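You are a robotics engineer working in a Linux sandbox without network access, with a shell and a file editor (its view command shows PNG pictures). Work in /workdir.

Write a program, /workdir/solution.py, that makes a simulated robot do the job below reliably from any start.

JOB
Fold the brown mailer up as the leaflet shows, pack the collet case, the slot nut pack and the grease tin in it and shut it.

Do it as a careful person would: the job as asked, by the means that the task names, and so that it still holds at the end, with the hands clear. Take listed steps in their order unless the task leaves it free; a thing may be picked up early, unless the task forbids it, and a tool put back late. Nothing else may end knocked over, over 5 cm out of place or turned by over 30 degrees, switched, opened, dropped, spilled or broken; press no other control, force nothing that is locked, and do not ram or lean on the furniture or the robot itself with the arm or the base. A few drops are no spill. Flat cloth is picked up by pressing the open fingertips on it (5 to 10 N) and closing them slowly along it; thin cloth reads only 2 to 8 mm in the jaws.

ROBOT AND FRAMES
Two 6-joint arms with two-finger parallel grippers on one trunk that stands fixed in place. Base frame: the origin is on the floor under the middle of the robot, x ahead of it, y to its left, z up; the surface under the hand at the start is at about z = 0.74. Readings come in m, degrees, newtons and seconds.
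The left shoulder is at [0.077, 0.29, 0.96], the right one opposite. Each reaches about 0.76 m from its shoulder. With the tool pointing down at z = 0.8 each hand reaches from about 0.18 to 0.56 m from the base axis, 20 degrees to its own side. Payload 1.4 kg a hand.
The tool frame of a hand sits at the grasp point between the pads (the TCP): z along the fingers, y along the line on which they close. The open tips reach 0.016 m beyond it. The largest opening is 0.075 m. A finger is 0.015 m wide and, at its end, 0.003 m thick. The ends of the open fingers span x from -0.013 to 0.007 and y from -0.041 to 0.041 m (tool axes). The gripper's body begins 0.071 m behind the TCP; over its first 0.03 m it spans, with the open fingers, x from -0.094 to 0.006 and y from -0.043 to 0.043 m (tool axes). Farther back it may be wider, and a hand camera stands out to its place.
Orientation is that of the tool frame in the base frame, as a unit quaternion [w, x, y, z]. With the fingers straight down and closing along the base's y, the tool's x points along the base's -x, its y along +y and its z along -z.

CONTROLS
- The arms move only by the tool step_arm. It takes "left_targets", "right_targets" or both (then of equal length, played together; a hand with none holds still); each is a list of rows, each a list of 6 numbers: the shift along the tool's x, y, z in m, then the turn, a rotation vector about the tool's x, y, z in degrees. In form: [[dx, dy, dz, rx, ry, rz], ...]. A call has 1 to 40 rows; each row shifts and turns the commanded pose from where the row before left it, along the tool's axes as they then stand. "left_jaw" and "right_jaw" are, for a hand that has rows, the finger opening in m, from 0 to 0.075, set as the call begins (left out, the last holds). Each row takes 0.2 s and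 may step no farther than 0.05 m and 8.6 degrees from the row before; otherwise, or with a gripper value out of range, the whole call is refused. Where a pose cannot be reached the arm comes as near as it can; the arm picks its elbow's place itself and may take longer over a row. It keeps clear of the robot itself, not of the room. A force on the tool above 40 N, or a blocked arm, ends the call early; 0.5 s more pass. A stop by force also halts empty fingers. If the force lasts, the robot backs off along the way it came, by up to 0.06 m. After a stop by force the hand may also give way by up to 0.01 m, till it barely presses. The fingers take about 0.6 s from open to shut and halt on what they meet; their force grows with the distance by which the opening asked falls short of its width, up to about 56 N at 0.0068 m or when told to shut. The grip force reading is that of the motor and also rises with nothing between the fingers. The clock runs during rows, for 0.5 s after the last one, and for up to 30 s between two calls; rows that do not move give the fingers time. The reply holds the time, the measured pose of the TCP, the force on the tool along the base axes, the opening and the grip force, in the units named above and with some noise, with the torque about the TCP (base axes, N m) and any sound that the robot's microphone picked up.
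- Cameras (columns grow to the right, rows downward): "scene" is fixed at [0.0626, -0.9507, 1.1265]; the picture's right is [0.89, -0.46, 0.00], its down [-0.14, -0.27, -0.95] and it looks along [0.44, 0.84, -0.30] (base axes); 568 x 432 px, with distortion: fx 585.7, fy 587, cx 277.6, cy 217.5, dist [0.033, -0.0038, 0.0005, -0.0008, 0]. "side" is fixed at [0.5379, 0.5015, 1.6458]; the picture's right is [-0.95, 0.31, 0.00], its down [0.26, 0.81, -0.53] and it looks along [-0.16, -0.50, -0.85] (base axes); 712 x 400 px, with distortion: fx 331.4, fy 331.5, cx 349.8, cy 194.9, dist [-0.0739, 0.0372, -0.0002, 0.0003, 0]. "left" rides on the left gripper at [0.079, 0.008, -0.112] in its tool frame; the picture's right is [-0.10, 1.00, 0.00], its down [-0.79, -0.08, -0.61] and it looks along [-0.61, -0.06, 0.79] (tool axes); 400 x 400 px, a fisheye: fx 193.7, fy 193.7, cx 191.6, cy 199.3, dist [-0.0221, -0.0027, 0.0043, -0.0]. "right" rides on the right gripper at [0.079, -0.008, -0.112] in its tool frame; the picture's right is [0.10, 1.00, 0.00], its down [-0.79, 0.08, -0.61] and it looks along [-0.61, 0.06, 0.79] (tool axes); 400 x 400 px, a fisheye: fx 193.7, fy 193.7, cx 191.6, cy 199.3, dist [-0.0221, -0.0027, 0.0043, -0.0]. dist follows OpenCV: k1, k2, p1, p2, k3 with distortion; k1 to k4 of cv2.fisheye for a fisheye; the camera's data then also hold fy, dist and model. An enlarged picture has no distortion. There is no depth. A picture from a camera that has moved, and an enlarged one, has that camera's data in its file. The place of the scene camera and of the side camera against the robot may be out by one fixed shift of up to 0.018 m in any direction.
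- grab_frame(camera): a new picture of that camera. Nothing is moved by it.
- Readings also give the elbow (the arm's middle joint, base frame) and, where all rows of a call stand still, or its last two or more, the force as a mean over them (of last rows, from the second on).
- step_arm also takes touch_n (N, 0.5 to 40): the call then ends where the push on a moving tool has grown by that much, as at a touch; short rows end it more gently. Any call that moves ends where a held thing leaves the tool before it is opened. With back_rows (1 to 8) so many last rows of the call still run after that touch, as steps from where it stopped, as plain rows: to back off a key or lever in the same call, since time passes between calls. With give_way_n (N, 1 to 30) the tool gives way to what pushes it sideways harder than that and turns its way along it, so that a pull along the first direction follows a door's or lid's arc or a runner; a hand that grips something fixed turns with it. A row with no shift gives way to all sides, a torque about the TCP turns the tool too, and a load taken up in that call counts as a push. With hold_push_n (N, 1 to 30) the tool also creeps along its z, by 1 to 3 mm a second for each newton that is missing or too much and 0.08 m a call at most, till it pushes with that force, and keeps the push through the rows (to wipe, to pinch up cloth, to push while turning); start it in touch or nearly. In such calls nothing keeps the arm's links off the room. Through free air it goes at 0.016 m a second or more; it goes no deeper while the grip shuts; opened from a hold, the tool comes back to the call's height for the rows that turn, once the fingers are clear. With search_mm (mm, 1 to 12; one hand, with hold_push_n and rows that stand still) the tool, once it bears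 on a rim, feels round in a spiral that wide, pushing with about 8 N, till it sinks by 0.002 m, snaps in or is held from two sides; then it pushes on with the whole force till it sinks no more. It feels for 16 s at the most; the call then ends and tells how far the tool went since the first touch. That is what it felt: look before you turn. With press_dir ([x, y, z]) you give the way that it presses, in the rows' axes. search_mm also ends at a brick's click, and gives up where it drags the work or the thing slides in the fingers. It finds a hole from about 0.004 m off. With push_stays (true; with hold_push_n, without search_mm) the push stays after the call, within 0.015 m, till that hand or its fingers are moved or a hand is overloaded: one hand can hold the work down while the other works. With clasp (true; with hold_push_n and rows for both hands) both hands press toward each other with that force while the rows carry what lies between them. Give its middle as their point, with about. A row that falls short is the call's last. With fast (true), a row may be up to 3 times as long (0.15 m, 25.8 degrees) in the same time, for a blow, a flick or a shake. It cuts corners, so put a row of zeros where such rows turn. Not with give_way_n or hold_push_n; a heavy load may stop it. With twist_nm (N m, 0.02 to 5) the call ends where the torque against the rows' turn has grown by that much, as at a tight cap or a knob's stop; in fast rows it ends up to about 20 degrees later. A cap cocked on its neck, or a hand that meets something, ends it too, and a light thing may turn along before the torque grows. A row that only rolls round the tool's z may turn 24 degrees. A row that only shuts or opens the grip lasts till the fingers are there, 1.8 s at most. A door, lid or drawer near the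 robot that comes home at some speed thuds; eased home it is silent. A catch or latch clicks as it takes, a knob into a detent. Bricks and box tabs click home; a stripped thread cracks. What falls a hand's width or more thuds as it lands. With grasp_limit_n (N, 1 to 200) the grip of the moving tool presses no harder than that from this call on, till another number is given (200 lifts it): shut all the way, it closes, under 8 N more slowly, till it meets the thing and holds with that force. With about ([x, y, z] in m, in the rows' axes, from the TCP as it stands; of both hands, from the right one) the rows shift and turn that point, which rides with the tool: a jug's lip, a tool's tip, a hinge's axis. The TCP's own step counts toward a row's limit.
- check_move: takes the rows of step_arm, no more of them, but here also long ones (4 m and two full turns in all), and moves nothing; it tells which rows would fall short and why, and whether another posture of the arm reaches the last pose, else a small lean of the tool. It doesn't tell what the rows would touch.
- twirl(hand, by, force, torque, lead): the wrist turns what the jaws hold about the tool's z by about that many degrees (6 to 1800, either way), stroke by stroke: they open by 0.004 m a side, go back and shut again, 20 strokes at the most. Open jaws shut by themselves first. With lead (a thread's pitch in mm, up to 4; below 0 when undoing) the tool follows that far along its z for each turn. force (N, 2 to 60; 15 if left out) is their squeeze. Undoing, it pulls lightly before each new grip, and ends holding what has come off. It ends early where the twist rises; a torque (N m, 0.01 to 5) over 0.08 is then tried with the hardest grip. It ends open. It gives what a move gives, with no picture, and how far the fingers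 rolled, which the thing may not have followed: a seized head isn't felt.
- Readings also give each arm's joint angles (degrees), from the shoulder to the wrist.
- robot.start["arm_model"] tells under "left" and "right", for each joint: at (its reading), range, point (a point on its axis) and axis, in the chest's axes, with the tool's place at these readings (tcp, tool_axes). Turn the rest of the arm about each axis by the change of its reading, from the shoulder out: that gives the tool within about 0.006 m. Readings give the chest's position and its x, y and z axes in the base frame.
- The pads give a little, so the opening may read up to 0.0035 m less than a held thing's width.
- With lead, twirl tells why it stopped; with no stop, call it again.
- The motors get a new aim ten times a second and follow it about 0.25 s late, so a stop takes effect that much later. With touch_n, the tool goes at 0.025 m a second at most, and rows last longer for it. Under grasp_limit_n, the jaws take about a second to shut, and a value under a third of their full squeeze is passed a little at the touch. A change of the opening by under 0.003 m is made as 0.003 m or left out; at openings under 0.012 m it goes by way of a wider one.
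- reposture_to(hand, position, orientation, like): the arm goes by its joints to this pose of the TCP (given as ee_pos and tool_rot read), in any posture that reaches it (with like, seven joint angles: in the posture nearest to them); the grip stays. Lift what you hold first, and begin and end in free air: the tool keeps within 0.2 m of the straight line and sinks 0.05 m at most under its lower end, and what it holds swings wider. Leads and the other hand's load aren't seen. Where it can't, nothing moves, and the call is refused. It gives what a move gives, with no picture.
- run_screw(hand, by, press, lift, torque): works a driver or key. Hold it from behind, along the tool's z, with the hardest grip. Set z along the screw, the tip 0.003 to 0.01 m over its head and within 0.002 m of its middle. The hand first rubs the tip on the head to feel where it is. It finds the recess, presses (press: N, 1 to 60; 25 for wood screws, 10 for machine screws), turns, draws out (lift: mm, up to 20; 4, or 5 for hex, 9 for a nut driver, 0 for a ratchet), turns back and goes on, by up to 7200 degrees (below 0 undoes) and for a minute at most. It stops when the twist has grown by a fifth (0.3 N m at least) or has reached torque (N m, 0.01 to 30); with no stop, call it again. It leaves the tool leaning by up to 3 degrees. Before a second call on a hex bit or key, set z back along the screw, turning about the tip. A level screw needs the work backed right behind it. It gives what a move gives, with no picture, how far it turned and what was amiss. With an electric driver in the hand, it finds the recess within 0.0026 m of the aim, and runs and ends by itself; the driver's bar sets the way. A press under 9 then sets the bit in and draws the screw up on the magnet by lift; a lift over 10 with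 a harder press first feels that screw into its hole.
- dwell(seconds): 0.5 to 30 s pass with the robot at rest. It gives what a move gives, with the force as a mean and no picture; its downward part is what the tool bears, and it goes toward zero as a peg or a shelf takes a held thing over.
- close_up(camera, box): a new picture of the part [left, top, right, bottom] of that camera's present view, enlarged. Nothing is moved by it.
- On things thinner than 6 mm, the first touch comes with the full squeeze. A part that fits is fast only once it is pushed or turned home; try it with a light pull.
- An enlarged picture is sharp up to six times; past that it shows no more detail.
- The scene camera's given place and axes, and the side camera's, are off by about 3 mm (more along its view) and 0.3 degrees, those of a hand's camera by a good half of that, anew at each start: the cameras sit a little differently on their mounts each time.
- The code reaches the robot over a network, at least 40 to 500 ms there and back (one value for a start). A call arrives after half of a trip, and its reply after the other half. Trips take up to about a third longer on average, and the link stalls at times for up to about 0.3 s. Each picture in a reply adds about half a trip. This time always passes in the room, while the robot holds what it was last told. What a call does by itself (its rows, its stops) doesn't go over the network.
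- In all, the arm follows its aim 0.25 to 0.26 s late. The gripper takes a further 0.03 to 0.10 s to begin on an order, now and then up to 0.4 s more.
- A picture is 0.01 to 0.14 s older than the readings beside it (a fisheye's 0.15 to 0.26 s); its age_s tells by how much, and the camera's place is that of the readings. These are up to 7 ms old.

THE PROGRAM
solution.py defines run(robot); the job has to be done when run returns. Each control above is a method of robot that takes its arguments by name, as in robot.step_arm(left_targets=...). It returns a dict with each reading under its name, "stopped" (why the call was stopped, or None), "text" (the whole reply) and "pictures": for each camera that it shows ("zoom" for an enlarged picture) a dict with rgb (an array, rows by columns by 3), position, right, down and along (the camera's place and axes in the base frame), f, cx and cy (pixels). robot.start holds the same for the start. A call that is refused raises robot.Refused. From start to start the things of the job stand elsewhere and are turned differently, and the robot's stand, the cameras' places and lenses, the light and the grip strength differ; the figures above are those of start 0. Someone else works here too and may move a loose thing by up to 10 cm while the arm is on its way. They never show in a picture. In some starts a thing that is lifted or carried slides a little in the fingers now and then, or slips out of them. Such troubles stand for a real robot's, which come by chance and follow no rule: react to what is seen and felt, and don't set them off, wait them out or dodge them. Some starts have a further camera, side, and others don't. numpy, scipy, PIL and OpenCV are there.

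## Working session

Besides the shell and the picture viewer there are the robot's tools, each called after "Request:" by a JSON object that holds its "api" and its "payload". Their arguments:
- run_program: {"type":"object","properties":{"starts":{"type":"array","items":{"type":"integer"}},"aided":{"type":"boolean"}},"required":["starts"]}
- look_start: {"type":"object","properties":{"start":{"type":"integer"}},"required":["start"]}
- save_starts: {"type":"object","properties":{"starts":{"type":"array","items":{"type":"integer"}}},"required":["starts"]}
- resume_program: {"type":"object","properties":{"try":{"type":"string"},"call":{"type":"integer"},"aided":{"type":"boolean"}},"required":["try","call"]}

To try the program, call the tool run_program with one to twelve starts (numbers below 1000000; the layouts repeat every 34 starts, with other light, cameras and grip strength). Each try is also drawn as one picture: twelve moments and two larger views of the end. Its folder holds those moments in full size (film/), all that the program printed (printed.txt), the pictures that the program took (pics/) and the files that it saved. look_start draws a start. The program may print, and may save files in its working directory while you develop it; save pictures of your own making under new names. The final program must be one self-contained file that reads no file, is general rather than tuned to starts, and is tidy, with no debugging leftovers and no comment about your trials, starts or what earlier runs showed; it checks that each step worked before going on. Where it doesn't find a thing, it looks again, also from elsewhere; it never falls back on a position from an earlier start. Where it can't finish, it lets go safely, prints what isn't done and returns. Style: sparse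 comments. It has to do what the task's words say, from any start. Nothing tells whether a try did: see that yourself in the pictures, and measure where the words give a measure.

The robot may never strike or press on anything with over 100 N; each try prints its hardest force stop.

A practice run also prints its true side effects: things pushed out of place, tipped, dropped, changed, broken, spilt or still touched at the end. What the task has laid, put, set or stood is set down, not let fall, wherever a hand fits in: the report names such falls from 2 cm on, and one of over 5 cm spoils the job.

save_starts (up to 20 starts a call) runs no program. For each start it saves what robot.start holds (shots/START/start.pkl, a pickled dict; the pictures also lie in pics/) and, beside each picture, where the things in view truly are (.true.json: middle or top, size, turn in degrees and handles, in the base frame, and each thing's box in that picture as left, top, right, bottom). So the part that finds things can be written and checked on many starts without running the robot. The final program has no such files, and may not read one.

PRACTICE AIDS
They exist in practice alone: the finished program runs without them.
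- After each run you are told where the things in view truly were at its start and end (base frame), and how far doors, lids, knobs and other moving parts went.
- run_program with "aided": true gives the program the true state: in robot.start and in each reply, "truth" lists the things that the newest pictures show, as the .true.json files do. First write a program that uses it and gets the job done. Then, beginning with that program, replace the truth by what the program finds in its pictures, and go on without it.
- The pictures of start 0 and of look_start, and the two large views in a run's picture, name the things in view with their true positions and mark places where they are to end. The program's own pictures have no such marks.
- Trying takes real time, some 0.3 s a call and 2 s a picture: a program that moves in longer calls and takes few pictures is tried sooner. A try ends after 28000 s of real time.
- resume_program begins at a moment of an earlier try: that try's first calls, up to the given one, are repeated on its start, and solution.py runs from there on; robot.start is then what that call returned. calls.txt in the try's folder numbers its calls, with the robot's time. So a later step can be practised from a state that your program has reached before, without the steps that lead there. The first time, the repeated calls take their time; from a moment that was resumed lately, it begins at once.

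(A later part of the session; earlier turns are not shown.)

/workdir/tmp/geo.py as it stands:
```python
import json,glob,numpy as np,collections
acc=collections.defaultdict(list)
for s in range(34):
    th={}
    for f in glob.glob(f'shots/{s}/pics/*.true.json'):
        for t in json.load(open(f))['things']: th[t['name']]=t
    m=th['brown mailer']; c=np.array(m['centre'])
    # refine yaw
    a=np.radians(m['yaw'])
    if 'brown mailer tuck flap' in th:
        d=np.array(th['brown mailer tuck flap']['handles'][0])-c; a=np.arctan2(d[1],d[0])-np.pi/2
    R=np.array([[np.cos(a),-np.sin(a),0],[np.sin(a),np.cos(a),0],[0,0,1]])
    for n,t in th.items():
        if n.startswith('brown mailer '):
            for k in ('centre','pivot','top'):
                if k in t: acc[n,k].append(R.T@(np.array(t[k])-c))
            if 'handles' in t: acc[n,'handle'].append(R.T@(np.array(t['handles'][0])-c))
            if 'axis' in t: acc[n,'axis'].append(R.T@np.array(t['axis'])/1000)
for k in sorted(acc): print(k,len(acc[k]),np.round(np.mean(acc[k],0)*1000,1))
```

```bash
cd /workdir && cat src/e_steps.py
```

```text
# ---------------------------------------------------------------- folding
# Poses are written for the left hand in the mailer's frame and mirrored for the right.
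CORNER = A([6, 0, 16.])
ALONG = A([1, 0, 0.])
END = {LEFT: 'L', RIGHT: 'R'}


class Job:
    def __init__(self, robot):
        self.rig = Rig(robot)
        self.left, self.right = self.rig.arms
        self.centre, self.axes, self.angles = np.zeros(3), np.eye(3), {}

    def other(self, arm):
        return self.right if arm is self.left else self.left

    def at(self, arm, place, R, at=TIP, push=NO_FORCE):
        axes, hand = self.axes * [arm.side, 1, 1], A([1, arm.side, 1])
        return Pose(self.centre + axes @ place, axes @ R * hand, at * hand, axes @ push)

    def local(self, arm, at=TIP):
        return (arm.point(at * A([1, arm.side, 1])) - self.centre) @ self.axes * [arm.side, 1, 1]

    def on_panel(self, arm, name, angles, place, R, at=TIP, push=NO_FORCE, upright=False):
        """A pose given in the flat frame of a panel; an upright hand does not turn with the panel."""
        turn, shift = panel_frames(angles)[name]
        return self.at(arm, turn @ place + shift, R if upright else turn @ R, at, turn @ push)

    def shift(self, arm, *steps, **options):
        """Let off any push, then move the hand on by these steps without turning it."""
        p, R = arm.pose(arm.goal)
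        places = p + R @ TIP + np.cumsum([(0, 0, 0), *steps], 0) * [arm.side, 1, 1] @ self.axes.T
        return self.rig.move(arm, *(Pose(place, R) for place in places), **options)

    def hold(self, arm, u, v, R, force=14, over=45):
        """Press the card to the table with shut fingertips."""
        def pose(height, push=0):
            return self.at(arm, (u, v, height), R, CORNER, -push * UP)

        self.rig.swing({arm: pose(over)}, {arm: 0})
        self.rig.move(arm, pose(14), rest=0)
        self.rig.move(arm, pose(3), pose(3, 3), pose(3, force), speed=25)

    def unhold(self, arm, by=45):
        self.shift(arm, UP * by, rest=0)

    def prise(self, arm, edge, length, R, angle, moment=110, press=6, jaw=75, give=12):
        """Lift a flat flap by friction, a fingertip pushing on its free edge."""
        edge, at = A([*edge, 0.]), fingertip(R, -ALONG, jaw)
        crease = edge + ALONG * length

        def flat(gap, height=0, inward=0, down=0):
            return self.at(arm, edge - ALONG * gap + UP * height, R, at, ALONG * inward - UP * down)

        def arc(a, radius=length, press=0., turn=0.):
            out, up = UP * sin(a) - ALONG * cos(a), UP * cos(a) + ALONG * sin(a)
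            return self.at(arm, crease + out * radius, R, at, turn * up - press * out)

        self.rig.swing({arm: flat(12, 35)}, {arm: jaw})
        self.rig.move(arm, flat(12, 10), rest=0)
        self.rig.move(arm, flat(12), flat(11, 0, 0, 3.5), flat(0, 0, 2, 3.5), flat(0, 0, press + 1, 3), speed=25)
        self.rig.move(arm, *(arc(a, length, press, moment / length * min(1, a / give)) for a in np.arange(8, angle + 1, 8)), speed=40, rest=1)
        off = self.local(arm, at) - crease
        now = np.degrees(np.arctan2(off[2], -off[0]))
        tell(self, f'prised {now:.0f} r{np.hypot(off[0], off[2]):.0f}', arm, at)
        self.rig.move(arm, arc(now - 3), arc(now - 10, length + 16), speed=40)
        tell(self, f'let go', arm, at)

    def fork(self, panel, angles, spot, skew, push=0, down=0, shift=(0, 0, 0)):
        """The left jaws on both faces of a flap, the fingers turned by `skew` in its plane."""
        pose = self.on_panel(self.left, panel, angles, (*spot, 0), aim((cos(skew), sin(skew), 0), A([0, -1, 0])), TIP, UP * push)
        pose.place += self.axes @ shift
        pose.push -= UP * down
        return pose

    def wing_fork(self, back, lid, wing, *how, **more):
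        return self.fork('wingL', {'back': back, 'lid': lid, 'wingL': wing}, (-102, 160), *how, **more)

    def ear_fork(self, front, ear, *how, **more):
        return self.fork('front earL', {'front': front, 'front earL': ear}, (-108, -79), *how, **more)

    def pinch(self, fork):
        """Slip one finger under a prised flap and shut the other on it."""
        rig, arm = self.rig, self.left
        self.shift(arm, (-20, 0, 20))
        rig.swing({arm: fork((-40, 0, 30))}, {arm: 24})
        rig.move(arm, fork((-40, 0, 3)), speed=40)
        rig.settle(arm)
        rig.move(arm, fork((0, 0, 1)), speed=40)
        rig.grip(arm, 0)
        tell(self, 'shut', arm)

    def raise_front(self):
        rig, L, R = self.rig, self.left, self.right
        rig.swing({L: self.at(L, (-170, -60, 150), lean(-90, 20, -90)), R: self.at(R, (-100, 20, 150), lean(180, 35, 180))})
        self.hold(R, -30, 15, lean(185, 38, 185), 16)
        self.prise(L, (-140, -75), 50, askew(180, 11, -90, 3), 31, 55, 4.5)
        self.pinch(lambda shift: self.ear_fork(0, 35, 18, shift=shift))
        rig.move(L, *(self.ear_fork(*p) for p in ((40, 34, 28), (70, 26, 44), (100, 6, 56), (120, 0, 58), (143, -3, 58, 0, 2))), speed=50)
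        tell(self, 'over', L)
        rig.wait(8)
        rig.move(L, self.ear_fork(110, 0, 58), self.ear_fork(86, 0, 58), speed=50)
        rig.grip(L, 30)
        self.shift(L, (-35, 0, 55))
        self.unhold(R)
        tell(self, 'out', L)

    def raise_back(self):
        rig, L, R = self.rig, self.left, self.right
        rig.swing({L: self.at(L, (-170, 100, 150), lean(-90, 20, -90)), R: self.at(R, (-100, 100, 150), lean(225, 40, -90))})
        self.hold(R, -10, 160, lean(225, 28, -90), 13)
        self.prise(L, (-125.8, 168), 44, askew(180, 13, -90, 22), 31)
        self.pinch(lambda shift: self.wing_fork(0, 0, 33, 10, shift=shift))
        self.unhold(R, 80)
        self.hold(R, -50, 0, lean(180, 45, 180), 14, 70)
        rig.move(L, *(self.wing_fork(*p) for p in ((25, 3, 25, 0, 2), (60, 4, 15, -15, 2), (84, 4, 5, -23, 1.5), (84, 4, 5, -23, 1, 3.5))), speed=50)
        tell(self, 'up', L)
        self.shift(R, (0, 0, 30), (-170, -20, 30), rest=0)
        tell(self, 'free', L)
        rig.move(L, *(self.wing_fork(*p) for p in ((100, 4, 0, -27, 1, 4), (115, 2, -3, -27, 0, 4), (128, 3, -5, -27, 0, 4),
                                                   (141, 4, -5, -27, 0, 5))), speed=50)
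        tell(self, 'over', L)
        rig.wait(8)
        rig.move(L, *(self.wing_fork(*p) for p in ((120, 0, -5, -27, 0, 2), (100, 0, -3, -27, 0, 1), (88, -2, 0, -27))), speed=50)
        rig.grip(L, 30)
        self.shift(L, (-60, -10, 25))
        tell(self, 'out', L)

    def hold_base(self, arm):
        self.hold(arm, -24, 3, lean(188, 44, 183), 11, 85)

    def fold_ear(self, arm, wall):
        """Push an ear round to its stop with the fingertips, so that it comes to rest near square."""
        s, name = (1 if wall == 'back' else -1), wall + ' earL'

        def pose(a, push=0., beyond=0, lift=0):
            late = np.clip((a - 30) / 50, 0, 1)
            turn, shift = panel_frames({wall: 82 + 8 * late, name: a})[name]
            if s > 0:
                R, at, radius = lean(230 - 10 * late, 50 + 5 * late, 302 + 8 * late), TIP + (1 - late) * A([7, 0, -16]), 49 - 13 * late
            else:
                R, at, radius = lean(185, 45, 190), TIP, 36
            place = turn @ (-90 - radius - beyond, s * (75 - 6 * late), -2 - 3 * late) + shift + UP * lift
            return self.at(arm, place, R, at, turn @ (.8 * push * (1 - late) * (s > 0), 0, push))

        gap = -3 if s > 0 else -20
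        self.rig.swing({arm: pose(gap, 0, 30, 60)}, {arm: 0})
        self.rig.move(arm, pose(gap, 0, 30), pose(gap, 0, 8), speed=60)
        tell(self, 'behind', arm)
        for step in ((0, .5), (30, 1), (60, 1.5), (90, 1.5), (115, 1.5), (142, 1.5)):
            self.rig.move(arm, pose(*step), speed=50)
            tell(self, f'{step}', arm)
        self.rig.wait(8)
        self.rig.move(arm, pose(130), pose(100), pose(70), pose(60, 0, 40, 20), pose(60, 0, 50, 70), speed=60)
        tell(self, 'out', arm)

    def erect(self):
        """Folding the ears has leant both walls outward: nudge them upright again."""
        L, R = self.rig.arms
        hook, poke = lean(195, 66, 195), lean(180, 25, 180)

        def stage(u, v, front, height=40):
            return (self.at(L, (u, v, 114), hook, fingertip(hook, A([0, 1, 0]), 75) * [0, 1, 1]),
                    self.at(R, (-55, front, height), poke, fingertip(poke, A([0, -1, 0]), 50) * [0, 1, 1]))

        self.rig.swing(dict(zip((L, R), stage(-165, 118, -82, 90))), {L: 75, R: 50})
        for stages in ([(-108, 118, -82), (-108, 50, -55)], [(-108, 75, -70), (-108, 100, -82), (-165, 100, -82, 90)]):
            self.rig.lines(dict(zip((L, R), zip(*(stage(*s) for s in stages)))), speed=60)
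            tell(self, 'erect', L)

    def hook(self, arm, u, v):
        """A fingertip behind the lid's wing."""
        R = lean(195, 66, 195)
        return self.at(arm, (u, v, 114), R, fingertip(R, A([0, 1, 0]), 75) * [0, 1, 1])

    def leave_base(self, arm):
        self.shift(arm, (0, 0, 40), (-60, 0, 50), (-90, 0, 10), rest=0)

    def on_side(self, arm, outer, top, inner, R, jaw, push=0., reach=33, lift=0, finger=ALONG):
        """A fingertip on the outer face of a side's inner wall."""
        return self.on_panel(arm, 'innerL', {'outerL': outer, 'topL': top, 'innerL': inner}, (-153.1 - reach, -3, lift - 3),
                             R, fingertip(R, finger, jaw) * [0, 1, 1], UP * push, True)

    def lift_side(self, arm):
        """Get one finger under a flat side and crease it up far enough for the shut fingers."""
        def scoop(outer, reach, lift=0, push=0):
            return self.on_side(arm, outer, outer / 10, outer / 10, askew(180, 52, -90, 8), 32, push, reach, lift, -ALONG)

        self.prise(arm, (-204.2, 0), 54, Rz(6) @ askew(180, 11, -90, 8), 56, 125, 7, 52, 24)
        self.shift(arm, (-20, 0, 5))
        self.rig.swing({arm: scoop(0, 72, 35)}, {arm: 32})
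        self.rig.move(arm, scoop(0, 68, 14), scoop(0, 64, 4), speed=25)
        self.rig.settle(arm)
        self.rig.move(arm, scoop(0, 44, 4), scoop(3, 37), speed=30)
        tell(self, 'under', arm, scoop(0, 0).at * [1, arm.side, 1])
        if self.local(arm, scoop(0, 0).at * [1, arm.side, 1])[0] < -199:
            raise Trouble('no scoop')
        self.rig.move(arm, scoop(20, 35, 0, 1), scoop(40, 35, 0, 1), scoop(60, 35, 0, 1), scoop(40, 35), scoop(20, 37), scoop(10, 70), speed=55)

    def clamp(self, arm, u, z, down=0):
        return self.at(arm, (u, -2, z), askew(180, 0, -90, 36), TIP, -down * UP)

    def lock_side(self, arm):
        """Squeeze a rolled side together and drag its tabs into the slots, then press them home from above."""
        rig, clicks = self.rig, self.rig.clicks
        rig.move(arm, self.clamp(arm, -80, 18), jaw=34, speed=30, rest=2)
        tell(self, 'near', arm)
        for height in (22, 14, 18):
            rig.move(arm, self.clamp(arm, -89, height), jaw=2, speed=30, rest=4)
            tell(self, 'shut', arm)
            if arm.width < 10.5:
                break
            rig.move(arm, self.clamp(arm, -84, 14), jaw=24, speed=30, rest=2)
        rig.grip(arm, arm.width + .7, 6)
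        tell(self, f'eased {rig.reading[arm.name + "_gripper_force"]}', arm)
        for _ in range(2):
            if rig.move(arm, *(self.clamp(arm, -89, height - sink, push) for sink, push in ((0, 5), (3, 9), (7, 11))), speed=15, rest=2):
                break
        tell(self, f'slid {rig.reading[arm.name + "_gripper_force"]}', arm)
        if rig.clicks < clicks + 2:
            u = self.local(arm)[0]
            rig.move(arm, self.clamp(arm, u, 14), jaw=17, speed=30, rest=2)
            tell(self, 'open', arm)
            u = self.local(arm)[0]
            rig.move(arm, self.clamp(arm, u, 72), speed=60)
            tell(self, 'up', arm)
            rig.grip(arm, 0)
            rig.settle(arm)
            for step in ((60, 0), (58, 5), (58, 12), (57, 20)):
                rig.move(arm, self.clamp(arm, u + 1.5, *step), speed=20)
                tell(self, f'press {step}', arm)
            rig.move(arm, self.clamp(arm, u, 57), self.clamp(arm, u, 70), speed=40)
            rig.grip(arm, 26)
            rig.move(arm, self.clamp(arm, u, 16), speed=60)
        if rig.clicks < clicks + 2:
            raise Trouble('the tabs of a side wall do not go into their slots')

    def roll_side(self, arm, first):
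        """Sweep a side up, roll its inner wall over the ears and press its tabs into the slots."""
        def pose(outer, top, inner, tilt, dip, jaw, push=0., reach=33, inward=0):
            pose = self.on_side(arm, outer, top, inner, Ry(-tilt) @ askew(180, 0, -90, dip), jaw, push, reach)
            pose.push += self.axes @ ALONG * arm.side * inward
            return pose

        def through(*steps):
            self.rig.move(arm, *(pose(*step) for step in steps), jaw=steps[-1][5], speed=50)
            tell(self, f'{steps[-1]}', arm, pose(*steps[-1]).at * [1, arm.side, 1])

        other = self.other(arm)
        through((8, 0, 0, 54, 9, 0, 0, 70), (8, 0, 0, 54, 9, 0), (25, 5, 5, 54, 12, 0, .5), (45, 10, 6, 48, 22, 0, 1))
        through((70, 16, 8, 33, 32, 12, 1))
        through((90, 20, 10, 20, 36, 26, 1.5))
        through((90, 38, 17, 12, 38, 44, 3, 28))
        if first:
            self.leave_base(other)
            self.rig.swing({other: self.hook(other, -165, 118)}, {other: 75})
            self.rig.move(other, self.hook(other, -108, 118), self.hook(other, -108, 52), speed=60)
            tell(self, 'hooked', other)
        through((90, 66, 17, 8, 38, 44, 3.5, 26, 1.2))
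        through((90, 82, 22, 4, 38, 44, 4, 28, 1.5), (90, 86, 42, 0, 38, 44, 3.5, 34, 1.5), (90, 88, 58, 0, 36, 44, 3, 42, 1))
        self.lock_side(arm)
        if first:
            self.rig.move(other, self.hook(other, -108, 80), self.hook(other, -175, 80), speed=60)
            self.rig.move(arm, self.clamp(arm, -90, self.local(arm)[2], 11), jaw=3, speed=30)
        else:
            for hand in (arm, other):
                self.shift(hand, (0, 0, 0))
                self.rig.grip(hand, 40)
                self.shift(hand, (0, -25, 80))
        tell(self, 'out', arm)

    def drag(self, spots, path, dip=3, lift=0, down=.8):
        """Clasp the card between two finger pads at spots (u, v) of its edge, and slide it along a path of (x, y, yaw)."""
        across = unit([*np.subtract(spots[1], spots[0]), 0])
        way = np.degrees(np.arctan2(across[1], across[0]))

        def hands(centre, axes, gap, height, down=0., squeeze=0., drift=(NO_FORCE, NO_FORCE)):
            poses = {}
            for arm, spot, pull in zip(self.rig.arms, spots, drift):
                R, inward = askew(way + 90 + 90 * arm.side, 7, way - 90, dip), arm.side * across
                poses[arm] = Pose(centre + axes @ (A([*spot, height]) - inward * gap), axes @ R, fingertip(R, -inward, 75),
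                                  axes @ inward * squeeze + pull - down * UP)
            return poses

        def through(*stages, **options):
            return self.rig.lines({arm: [stage[arm] for stage in stages] for arm in self.rig.arms}, **options)

        here = self.centre, self.axes
        self.rig.swing(hands(*here, 9, 40), {arm: 75 for arm in self.rig.arms})
        through(hands(*here, 9, 10), rest=0)
        through(hands(*here, 9, 0), hands(*here, 9, 0, 3), speed=25)
        through(hands(*here, 0, 0, 3, 2), hands(*here, 0, 0, 2, 6), speed=25)
        stages = [hands(*here, 0, lift, down, 6)]
        for x, y, yaw in path:
            there = A([x, y, 0.]), Rz(yaw)
            steps = [there[0] - here[0] + (there[1] - here[1]) @ [*spot, 0] for spot in spots]
            here = there
            stages.append(hands(*here, 0, lift, down, 6, [(.7 + max(down, 0)) * step / (np.linalg.norm(step) + 2) for step in steps]))
        through(*stages, speed=60, rest=2)
        self.centre, self.axes = here
        through(hands(*here, 0, 2, 0, 1), hands(*here, 10, 4), hands(*here, 14, 45), speed=50)
```

```bash
cd /workdir && cat src/f_pack.py src/g_close.py dev/aid.py dev/x2.py dev/b.sh dev/p.sh
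```

```text
# ---------------------------------------------------------------- packing
class Thing:
    def __init__(self, name, size, berth, tilt):
        self.name, self.size, self.berth, self.tilt = name, A(size, float), berth, tilt
        self.place, self.yaw = None, 0.
        self.round = size[0] == size[1]


DIP = 26
BITE = 11


class Packer(Job):
    def __init__(self, robot):
        super().__init__(robot)
        self.things = [Thing('grease tin', (44, 44, 19), (-49, -12), 10), Thing('collet case', (64, 42, 20), (49, -3), -10),
                       Thing('slot nut pack', (56, 38, 22), (0, -5), 0)]

    def grasp(self, arm, thing, heading, height=0):
        """Jaws across a thing, the camera toward `heading`; the tool point is the middle of its underside."""
        R = askew(heading - 90, 0, heading, DIP)
        at = TIP + R.T @ Rz(heading) @ A([-15 - thing.berth[1], 0, BITE - thing.size[2]])
        return Pose(thing.place + UP * height, R, at)

    def fetch(self, arm, thing):
        headings = (165, 180, 195) if thing.round else (thing.yaw, thing.yaw + 180)
        heading = max(headings, key=lambda h: leeway(arm.side, *self.grasp(arm, thing, h).tool()))
        self.rig.swing({arm: self.grasp(arm, thing, heading, 70)}, {arm: 75})
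        self.rig.move(arm, self.grasp(arm, thing, heading, 25), rest=0)
        self.rig.settle(arm)
        self.rig.move(arm, self.grasp(arm, thing, heading), speed=40)
        self.rig.grip(arm, thing.size[1] - 4.5, 5)
        print('held', thing.name, heading, arm.width, self.rig.reading[arm.name + '_gripper_force'])
        self.rig.move(arm, self.grasp(arm, thing, heading, 85))

    def stow(self, arm, thing):
        at = self.grasp(arm, thing, 0).at

        def pose(height, u=thing.berth[0], back=0, push=0):
            R = self.axes @ Ry(thing.tilt) @ askew(180, 0, -90, DIP)
            return Pose(self.centre + self.axes @ (u, thing.berth[1] - back, height), R, at, -push * UP)

        floor = 3 + thing.size[1] / 2 * abs(sin(thing.tilt))
        self.rig.swing({arm: pose(85, -210 * arm.side, 12)})
        self.rig.move(arm, pose(80, back=12), pose(62, back=3), pose(40))
        self.rig.settle(arm)
        self.rig.move(arm, pose(floor + 10), speed=50, rest=0)
        self.rig.move(arm, pose(floor), pose(floor, push=3), speed=25)
        tell(self, 'down', arm, at * [1, arm.side, 1]); print(self.rig.reading[arm.name + '_gripper_force'], arm.width, where(self))
        self.rig.move(arm, pose(floor), jaw=thing.size[1] + 6, rest=3)
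        self.rig.move(arm, pose(40), pose(70, back=8), speed=60, rest=0)
        self.rig.move(arm, pose(90, -210 * arm.side, 20))
        tell(self, 'out', arm); print(where(self))


# ---------------------------------------------------------------- shutting
class Closer(Packer):
    def both(self, pose, *stages, **options):
        return self.rig.lines({arm: [pose(arm, *stage) for stage in stages] for arm in self.rig.arms}, **options)

    def on_lid(self, lid, push=0., gap=0, draw=0., along=70):
        """The left fingertips on the outside of the lid."""
        return self.on_panel(self.left, 'lid', {'back': 90, 'lid': lid}, (-40, 107 + along, -4 - gap), lean(172, 46, 180), CORNER, A([0, draw, push]), True)

    def tuck_wings(self):
        """Each hand pinches a wing, turns it in and tips the lid; then the right hand presses the lid down."""
        rig, (R, L), back, start = self.rig, self.rig.arms, self.angles['back'], self.angles.get('lid', 0)

        def pose(arm, lid, wing, draw=0, out=0, aside=0, skew=54):
            way = A([cos(skew), -sin(skew), 0])
            pose = self.on_panel(arm, 'wingL', {'back': back, 'lid': lid, 'wingL': wing}, (-108, 180, -aside) - unit((1, -1, 0)) * out, aim(way, A([0, -1, 0])))
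            pose.push += self.axes @ Rx(lid) @ A([0, -.9, -.6]) * draw
            return pose

        def let_go(arm):
            rig.move(arm, pose(arm, 40, 87), jaw=18, rest=3)
            rig.move(arm, pose(arm, 39, 87, 0, 30, 0, 58), pose(arm, 25, 80, 0, 45, 50, 62), speed=60)

        rig.swing({arm: pose(arm, start, 0, 0, 60) for arm in rig.arms}, {arm: 36 for arm in rig.arms})
        self.both(pose, (start, 0), speed=60)
        for arm in rig.arms:
            rig.settle(arm)
        self.both(pose, (start, 0), jaws={arm: 0 for arm in rig.arms}, rest=4)
        tell(self, 'pinched', L); tell(self, 'pinched', R)
        self.both(pose, (start, 30), (3, 60), (6, 91, .6), speed=60)
        tell(self, 'over', L)
        self.both(pose, (14, 91, 1), (41, 91, 1), speed=40)
        tell(self, 'tipped', L)
        rig.wait(4)
        rig.lines({L: [pose(L, 41, 90, 2)], R: [pose(R, 40, 88)]}, speed=40)
        let_go(R)
        tell(self, 'right off', L)
        rig.swing({R: self.at(R, (-170, 45, 150), lean(172, 40, 180), CORNER)}, {R: 0})
        rig.move(R, self.on_lid(39, 0, 18, 0, 70), self.on_lid(39, 0, 0, 0, 70), speed=60, rest=0)
        rig.lines({L: [pose(L, 41, 88)], R: [self.on_lid(41, 3.5, 0, -1, 70)]}, speed=25)
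        tell(self, 'right on', R, CORNER)
        let_go(L)
        tell(self, 'left off', R, CORNER)
        for step in ((55, 5, 0, -1, 70), (70, 5.5, 0, -1, 70), (88, 6, 0, 0, 70)):
            rig.move(R, self.on_lid(*step), speed=40)
            tell(self, f'{step}', R, CORNER)

    def tuck_flap(self):
        """Bend the flap down over the front wall, carry its edge up and over that wall, and press the lid home."""
        rig, (L, R) = self.rig, self.rig.arms

        def finger(lid, tuck, push=0., lift=0., gap=0):
            return self.on_panel(R, 'tuck', {'back': 90, 'lid': lid, 'tuck': tuck}, (-2, 248, -4.5 - gap),
                                 Rx(20) @ lean(180, 30, 180), CORNER, A([0, -lift, push]), True)

        def prop(v, z=42, push=0.):
            return self.at(L, (-12, v, z), Rx(-10) @ lean(180, 35, 180), CORNER, push * A([0, -1, -.4]))

        rig.swing({R: finger(88, 0, gap=30)}, {R: 0})
        rig.move(R, finger(88, 0, gap=8), speed=50, rest=0)
        rig.move(R, finger(88, 0, 2), finger(89, 10, 5.5), finger(88, 30, 6), speed=25)
        tell(self, 'bent', R, CORNER)
        rig.move(L, self.on_lid(88), self.on_lid(88, 0, 25), prop(72, 80), prop(70), speed=60, rest=0)
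        rig.move(L, prop(58.5), prop(58.5, push=2), speed=25)
        tell(self, 'prop', L, CORNER)
        for step in ((87, 50, 6.3, 1.5), (83, 70, 6.2, 2.3), (78, 82, 5.8, 2.4), (70, 92, 5.5, 1.8), (60, 103, 5.5, 1), (58, 113, 5.5, 0),
                     (68, 113, 5.5, -2), (74, 110, 5, -2.5)):
            rig.lines({R: [finger(*step)], L: [prop(58.5, push=3.2)]}, speed=30)
            tell(self, f'{step} {np.round((finger(*step).place - self.centre) @ self.axes)}', R, CORNER)
        snap(self, 'scene', (0, -20, 60), 110)
        rig.lines({R: [finger(74, 108), finger(70, 105, gap=25)], L: [prop(58.5), prop(72)]}, speed=30)
        tell(self, 'off', R, CORNER)
        rig.move(L, prop(72, 100), self.on_lid(74, 0, 20, 0, 90), speed=60, rest=0)
        for step in ((74, 2), (82, 6), (90, 9), (90, 15)):
            rig.move(L, self.on_lid(*step, 0, 0, 90), speed=30)
            tell(self, f'{step}', L, CORNER)
        rig.wait(8)
        rig.move(L, self.on_lid(90, 0, 0, 0, 90), self.on_lid(90, 0, 50, 0, 90), speed=30)
        tell(self, 'off')


# ---------------------------------------------------------------- practice aids
import pickle, json, time
np.set_printoptions(precision=1, suppress=True, linewidth=200)
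SHORT = {'front wall': 'front', 'back wall': 'back', 'lid': 'lid', 'tuck flap': 'tuck'}
for _w, _e in (('left', 'L'), ('right', 'R')):
    SHORT.update({f'{_w} front ear': 'front ear' + _e, f'{_w} back ear': 'back ear' + _e, f'{_w} lid wing': 'wing' + _e,
                  f'{_w} outer wall': 'outer' + _e, f'{_w} wall top': 'top' + _e, f'{_w} inner wall': 'inner' + _e})
def true_state(reading):
    th = {t['name']: t for t in reading.get('truth', [])}; m = th.get('brown mailer')
    ang = {SHORT[n[13:]]: t['now'] for n, t in th.items() if 'now' in t and n[13:] in SHORT}
    if m is None: return None, None, ang, th
    c = A(m['centre']) * 1000 - TABLE; yaw = m['yaw']; fr = panel_frames(ang); num = 0
    for n, t in th.items():
        k = SHORT.get(n[13:])
        if k and 'pivot' in t and k[:3] in ('out', 'top') and (k[0] == 'o' or 'outer' + k[-1] in ang):
            R, s = fr[k]; l = R @ [*PANELS[k][1], 0] + s; d = A(t['pivot']) * 1000 - TABLE - c
            num += complex(d[0], d[1]) * complex(l[0], l[1]).conjugate()
    if abs(num) > 1e4: yaw = yaw + np.clip(wrap(np.degrees(np.angle(num)) - yaw), -.5, .5)
    B = Rz(yaw); loc = lambda n, k: (A(th['brown mailer ' + n][k]) * 1000 - TABLE - A([c[0], c[1], 0])) @ B
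    for w, sg in (('back', 1), ('front', -1)):
        for e in ('left', 'right'):
            if w not in ang and f'brown mailer {e} {w} ear' in th:
                a = A(th[f'brown mailer {e} {w} ear']['axis']) @ B * (1 if e == 'left' else -1); ang[w] = np.degrees(np.arctan2(a[2] * sg, a[1]))
    for e in ('left', 'right'):
        if f'brown mailer {e} lid wing' in th:
            a = A(th[f'brown mailer {e} lid wing']['axis']) @ B * (1 if e == 'left' else -1); tot = np.degrees(np.arctan2(a[2], a[1]))
            if 'back' in ang and 'lid' not in ang: ang['lid'] = wrap(tot - ang['back'])
            if 'lid' in ang and 'back' not in ang: ang['back'] = wrap(tot - ang['lid'])
    return c, yaw, dict(sorted(ang.items(), key=lambda i: NAMES.index(i[0]))), th
def tell(job, tag='', arm=None, at=TIP, last={}):
    c, yaw, ang, th = true_state(job.rig.reading); s = ''
    if arm is not None: s = f' at {job.local(arm, A(at, float)).round().astype(int)} F {(-arm.force @ job.axes * [arm.side, 1, 1]).round().astype(int)} w{arm.width:.1f}'
    print(f'[{job.rig.n}] {tag}{s} |', '' if c is None else f'{c[0]:.0f},{c[1]:.0f} y{yaw:.1f} t{th["brown mailer"]["tilt"]}',
          ' '.join(f"{k.replace('front ear', 'fe').replace('back ear', 'be')}={v:.0f}" for k, v in ang.items() if abs(v - last.get(k, 0)) > 1.2)); last.update({k: v for k, v in ang.items() if abs(v - last.get(k, 0)) > 1.2})
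def see(job):
    c, yaw, ang, th = true_state(job.rig.reading)
    if c is not None: job.centre, job.axes = A([c[0], c[1], 0]), Rz(yaw)
    job.angles.update(ang)
    for t in job.things:
        if t.name in th: t.place, t.yaw = (A(th[t.name]['centre']) * 1000 - TABLE) * [1, 1, 0], th[t.name]['yaw']
def where(job):
    c, yaw, ang, th = true_state(job.rig.reading); c, B = (job.centre, job.axes) if c is None else (c * [1, 1, 0], Rz(yaw))
    return {t.name[:4]: ((((A(th[t.name]['centre']) * 1000 - TABLE) - c) @ B).round().astype(int).tolist(), th[t.name]['tilt']) for t in job.things if t.name in th}
_call = Rig.call
def _counted(self, control, **k):
    r = _call(self, control, **k); self.n += 1
    if r.get('stopped'): print(f'  [{self.n}] stopped:', r['stopped'][:110])
    odd = [l for l in r.get('text', '').split('\n') if l.strip() and not l.startswith(('t:', 'left_', 'right_', 'chest', 'left joints allow', 'right joints allow', 'truth', 'stops so far'))]
    if odd and control not in ('close_up', 'grab_frame') and not r.get('stopped'): print(f'  [{self.n}] text:', ' / '.join(odd).replace('out of reach, approached as far as the arm can', 'short')[:200])
    snd = [l for l in r.get('text', '').split('\n') if re.search('click|sound|thud|hear', l)]
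    if snd and r.get('stopped'): print(f'  [{self.n}] SOUND', snd[0][:100])
    self.bad += bool(r.get('stopped') or 'out of reach' in r.get('text', ''))
    if self.bad > 2: raise SystemExit
    return r
Rig.call = _counted; Rig.n = 0; Rig.bad = 0
def snap(job, cam='scene', P=(0, 30, 50), half=170, name=None):
    c = job.cams.get(cam) or job.rig.call('grab_frame', camera=cam)['pictures'][cam]; job.cams[cam] = c
    d = (job.centre + job.axes @ A(P, float) + TABLE) / 1000 - c['position']; z = d @ c['along']
    x = d @ c['right'] / z * c['f'] + c['cx']; y = d @ c['down'] / z * c['f'] + c['cy']; r = half / 1000 / z * c['f']; H, W = c['rgb'].shape[:2]
    im = job.rig.call('close_up', camera=cam, box=[int(max(0, x - r)), int(max(0, y - r * .75)), int(min(W, x + r)), int(min(H, y + r * .75))])['pictures']['zoom']['rgb']
    job.snaps.append(cv2.putText(cv2.resize(im, (480, 360), interpolation=cv2.INTER_AREA), f'{job.rig.n} {name or ""}', (4, 16), 0, .55, (255, 255, 0), 1))
    S = job.snaps + [job.snaps[0] * 0] * (-len(job.snaps) % 3)
    cv2.imwrite('snaps.png', np.vstack([np.hstack(S[i:i + 3]) for i in range(0, len(S), 3)])[..., ::-1])
def save(job, tag):
    d = dict(job.__dict__); rig = d.pop('rig'); d.pop('snaps'); d.pop('things'); d.pop('zooms', 0); d.pop('left'); d.pop('right'); d['arms'] = [a.__dict__ for a in rig.arms]; d['n'] = rig.n
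    pickle.dump(d, open(f'state_{tag}.pkl', 'wb')); print(f'saved {tag} at call {rig.n}')
def load(job, run, tag):
    d = pickle.load(open(f'/workdir/runs/{run}/state_{tag}.pkl', 'rb'))
    for a, s in zip(job.rig.arms, d.pop('arms')): a.__dict__.update(s)
    job.rig.n = d.pop('n'); job.__dict__.update(d)
def begin(robot, run=None, tag=None):
    job = globals().get('Closer', Packer)(robot); job.snaps = []; job.cams = {k: v for k, v in robot.start.get('pictures', {}).items() if k in ('scene', 'side')}
    if run: load(job, run, tag)
    return job
def afresh(job, robot, n):
    job.rig.n = n
    for a in job.rig.arms: a.read(robot.start); a.reset(); a.adrift = True
def zoom(job, arm, P, half, size=720):
    c = job.rig.call('grab_frame', camera=arm.name)['pictures'][arm.name]
    d = (job.centre + job.axes @ A(P, float) + TABLE) / 1000 - c['position']; x, y, z = d @ c['right'], d @ c['down'], d @ c['along']
    r = np.hypot(x, y); th = np.arctan2(r, z); u, v = c['cx'] + c['f'] * th * x / r, c['cy'] + c['f'] * th * y / r; h = half / 1000 / np.linalg.norm(d) * c['f']
    im = job.rig.call('close_up', camera=arm.name, box=[int(max(0, u - h)), int(max(0, v - h)), int(min(400, u + h)), int(min(400, v + h))])['pictures']['zoom']
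    job.zooms = getattr(job, 'zooms', []) + [cv2.resize(im['rgb'], (size, size))]; cv2.imwrite('zooms.png', np.hstack(job.zooms)[..., ::-1]); return im
def run(robot):
    job = begin(robot, '061_start9', 'e'); rig = job.rig; L, R = rig.arms
    afresh(job, robot, 255); see(job); job.angles.update(back=89, lid=1)
    job.tuck_wings(); see(job)
    snap(job, 'scene', (0, 0, 60), 140); save(job, 'w')
    if job.angles["lid"] < 75: return
    job.tuck_flap(); rig.wait(10); tell(job); snap(job, 'scene', (0, 0, 60), 140)
#!/bin/bash
cd /workdir; cat src/*.py dev/aid.py "$@" > solution.py; python3 -m py_compile solution.py && echo ok
#!/bin/bash
# print the latest run's log, compactly
d=$(ls -d /workdir/runs/* | tail -1); echo $d; cut -c1-${2:-190} $d/printed.txt | head -${1:-14}
```

```bash
cd /workdir && cat dev/geo.py && ls runs | tail -8 && ls runs/067_start9
```

```text
# offline clearance checks
exec(open('/workdir/src/a_geom.py').read()); exec(open('/workdir/src/b_model.py').read())
np.set_printoptions(precision=1, suppress=True, linewidth=200)
def _box(lo, hi, s):
    g = np.stack(np.meshgrid(*[np.linspace(a, b, max(2, int((b - a) / s) + 1)) for a, b in zip(lo, hi)], indexing='ij'), -1).reshape(-1, 3)
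    return g[((abs(g - lo) < 1e-6) | (abs(g - hi) < 1e-6)).any(1)]
def _finger():
    P = []
    for h in list(np.arange(0, 30, 2.5)) + list(np.arange(30, 77, 4)):
        x0 = np.interp(h, [0, 40, 52, 56, 66, 67, 76], [-5, -47, -75, -96, -96, -45, -45]); th = np.interp(h, [0, 25, 62], [3, 8, 22])
        for x in np.linspace(x0, 7, int((7 - x0) / 6) + 2):
            P += [(x, 0, 16 - h), (x, th, 16 - h)]
        P += [(x0, th / 2, 16 - h), (7, th / 2, 16 - h)]
    return A(P)
FING = _finger()
BODY = np.r_[_box((-94, -43, -84), (6, 43, -60), 9), _box((-94, -16, -106), (-74, 16, -84), 10),
             [(-44 + 30 * cos(a), 30 * sin(a), z) for a in range(0, 360, 30) for z in range(-200, -84, 14)]]
CAM = np.r_[_box((66, -13, -137), (96, 13, -107), 10), [(x, 0, -125) for x in range(-10, 70, 8)]]
def hand(side, p, R, jaw):
    f = FING + [0, jaw / 2, 0]; q = inverse(side, p, R); _, _, pts, ax = forward(side, q)
    d = dict(fp=f, fm=f * [1, -1, 1], body=BODY, cam=CAM + [0, 8 * side, 0]); d = {k: p + v @ R.T for k, v in d.items()}
    d['tip'] = np.r_[d['fp'][FING[:, 2] > 8], d['fm'][FING[:, 2] > 8]]
    d['fp'] = d['fp'][FING[:, 2] <= 8]; d['fm'] = d['fm'][FING[:, 2] <= 8]
    l = unit(pts[4] - pts[3]); o = np.cross(l, ax[3])
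    mot = [pts[4] + ax[4] * s + 30 * (l * cos(a) + ax[3] * sin(a)) for a in range(0, 360, 45) for s in (-100, -65, -30)] if 0 else []
    ring = lambda c, e1, e2, r: [c + r * (e1 * cos(a) + e2 * sin(a)) for a in range(0, 360, 45)]
    for s in (35, 65, 100): mot += ring(pts[4] + side * ax[4] * s, l, ax[3], 30)
    for s in (-35, 0, 35): mot += ring(pts[3] + ax[3] * s, l, o, 33)
    e = unit(pts[3] - pts[2])
    for s in np.linspace(0, 1, 8): mot += ring(pts[2] + (pts[3] - pts[2]) * s, ax[3], np.cross(e, ax[3]), 30)
    d['arm'] = A(mot)
    return d
def pdist(P, name, fr):
    R, t = fr[name]; L = (P - t) @ R; poly = A(PANELS[name][3], float); e = np.roll(poly, -1, 0) - poly
    d = L[:, None, :2] - poly; s = np.clip((d * e).sum(-1) / (e * e).sum(-1), 0, 1)
    dd = np.linalg.norm(d - s[..., None] * e, axis=-1).min(1); ins = ((e[:, 0] * d[..., 1] - e[:, 1] * d[..., 0]) >= 0).all(1)
    return np.hypot(np.where(ins, 0, dd), L[:, 2]) - 1.5
class World:
    def __init__(s, x=380, y=40, yaw=-90): s.c = A([x, y, 0.]); s.B = Rz(yaw)
    def pose(s, P, R, t): return s.c + s.B @ (A(P, float) - R @ t), s.B @ R
    def parts(s, side, P, R, t, jaw): return {k: (v - s.c) @ s.B for k, v in hand(side, *s.pose(P, R, t), jaw).items()}
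    def check(s, side, P, R, t, jaw, ang, skip=(), other=None):
        out = [(leeway(side, *s.pose(P, R, t)), 'joint')]; fr = panel_frames(ang); H = s.parts(side, P, R, t, jaw)
        for k, v in H.items():
            if k != 'tip' and (k, 'table') not in skip: out.append((v[:, 2].min(), k + '-table'))
            for n in NAMES:
                if (k, n) in skip or (k == 'tip' and 'tip' in skip) or (k[0] == 'f' and ('f', n) in skip): continue
                out.append((pdist(v, n, fr).min(), k + '-' + n))
            w = v @ s.B.T + s.c
            if k != 'arm': out.append((np.hypot(np.maximum(w[:, 0] - 150, 0), np.maximum(abs(w[:, 2] - 130) - 35, 0)).min(), k + '-plate'))
        if other is not None:
            from scipy.spatial import cKDTree
            T = cKDTree(np.vstack(list(other.values())))
            for k, v in H.items(): out.append((T.query(v)[0].min(), k + '-other'))
        return sorted(out)
def fmt(o, n=4): return ', '.join(f'{k} {d:.0f}' for d, k in o[:n])
def draw(views, states, size=330):
    rows = []
    for ang, hands in states:
        fr = panel_frames(ang); ims = []
        for az, el in views:
            d = -A([cos(el) * cos(az), cos(el) * sin(az), sin(el)]); r = unit(np.cross(d, UP)); dn = np.cross(d, r); M = A([r, dn, d]); k = size / 520
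            im = np.full((size, size, 3), 255, 'u1'); it = []; px = lambda P: (((P - [0, 20, 70]) @ M.T)[:, :2] * k + size / 2).round().astype('i4')
            for n in NAMES:
                P = np.c_[A(PANELS[n][3], float), np.zeros(len(PANELS[n][3]))] @ fr[n][0].T + fr[n][1]
                sh = .75 + .25 * abs(fr[n][0][:, 2] @ unit([.3, -.5, .8])); cv2.fillPoly(im, [px(P)], (int(140 * sh), int(195 * sh), int(235 * sh)))
            for n in NAMES:
                P = np.c_[A(PANELS[n][3], float), np.zeros(len(PANELS[n][3]))] @ fr[n][0].T + fr[n][1]; cv2.polylines(im, [px(P)], True, (20, 60, 110), 1, cv2.LINE_AA)
            for H, col in zip(hands, ((200, 0, 0), (0, 120, 0))):
                for kk, v in H.items():
                    for p in px(v):
                        if 0 <= p[0] < size and 0 <= p[1] < size: cv2.circle(im, tuple(int(a) for a in p), 1 if kk in ('cam', 'arm') else 0, (0, 0, 255) if kk == 'cam' else col, -1)
            ims.append(im)
        rows.append(np.hstack(ims))
    cv2.imwrite('/workdir/tmp/a.png', np.vstack(rows))
def search(side, items, x0, free=(0, 1, 2), xs=(350, 430), cap=15, n=250, seed=0, y=40):
    """items: list of (P, at, jaw, ang, skip, other); one orientation for all"""
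    rng = np.random.default_rng(seed)
    def score(x):
        R = lean(*x); o = []
        for P, at, jaw, ang, skip, oth in items:
            for k, xc in enumerate(xs):
                w = World(xc, y)
                if k == 0: o += w.check(side, P, R, at, jaw, ang, skip, oth)[:3]
                else: o.append((leeway(side, *w.pose(P, R, at)), 'joint'))
        o.sort(); return -np.log(sum(np.exp(-min(d, 60) / 3) for d, _ in o)) * 3, o
    x = A(x0, float); best, bo = score(x)
    for i in range(n):
        t = x.copy(); t[list(free)] += rng.normal(size=len(free)) * rng.choice([3, 10, 30]); t[1] = abs(t[1]); s, o = score(t)
        if s > best: x, best, bo = t, s, o
    return x.round(), fmt(bo, 5)
TIP = A([0, 0, 16.])
def soft(o, T=3): return -np.log(sum(np.exp(-min(d, 60) / T) for d, _ in o)) * T
def climb(score, x0, scale, n=200, seed=0):
    rng = np.random.default_rng(seed); x = A(x0, float); best, bo = score(x)
    for i in range(n):
        t = x + rng.normal(size=len(x)) * A(scale) * rng.choice([.3, 1, 2]) * (rng.random(len(x)) < .6); s, o = score(t)
        if s > best: x, best, bo = t, s, o
    return x.round(), fmt(sorted(bo), 7)
CORNER = A([6, 0, 16.])
def compl(side, p, R, at):
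    q = inverse(side, p, R); p, R, pts, ax = forward(side, q); J = np.cross(ax, p + R @ at - pts)
    return (J / (A([80, 80, 80, 10, 10, 10.]) * 1000)[:, None]).T @ J
def reach(H):
    V = np.vstack(list(H.values())); V = V[abs(V[:, 0]) > 190]
    return (V[:, 1] - .73 * V[:, 2]).max() if len(V) else -999
def chk(P, R, at, jaw, ang, skip=('tip',), xc=385, y=60, other=None, n=4):
    """left-hand notation; reports joints for both arms and the reach toward the leaflet for the right"""
    M = A([-1, 1, 1]); P = A(P, float); Pm, Rm, am = P * M, (R.T * M).T * [1, -1, 1], at * [1, -1, 1]; w = World(xc, y)
    o = [c for c in w.check(1, P, R, at, jaw, ang, skip, other) if c[1] != 'joint']
    j = [round(min(leeway(1, *World(x, y).pose(P, R, at)), leeway(-1, *World(x, y).pose(Pm, Rm, am)))) for x in (335, 385, 430)]
    return f'{fmt(o, n)} | joints {j} reach {reach(w.parts(-1, Pm, Rm, am, jaw)):.0f}'
060_start9
061_start9
062_start9
063_start9
064_start9
065_start9
066_start9
067_start9
calls.txt
film
film.png
pics
printed.txt
snaps.png
solution.py
state_w.pkl
```

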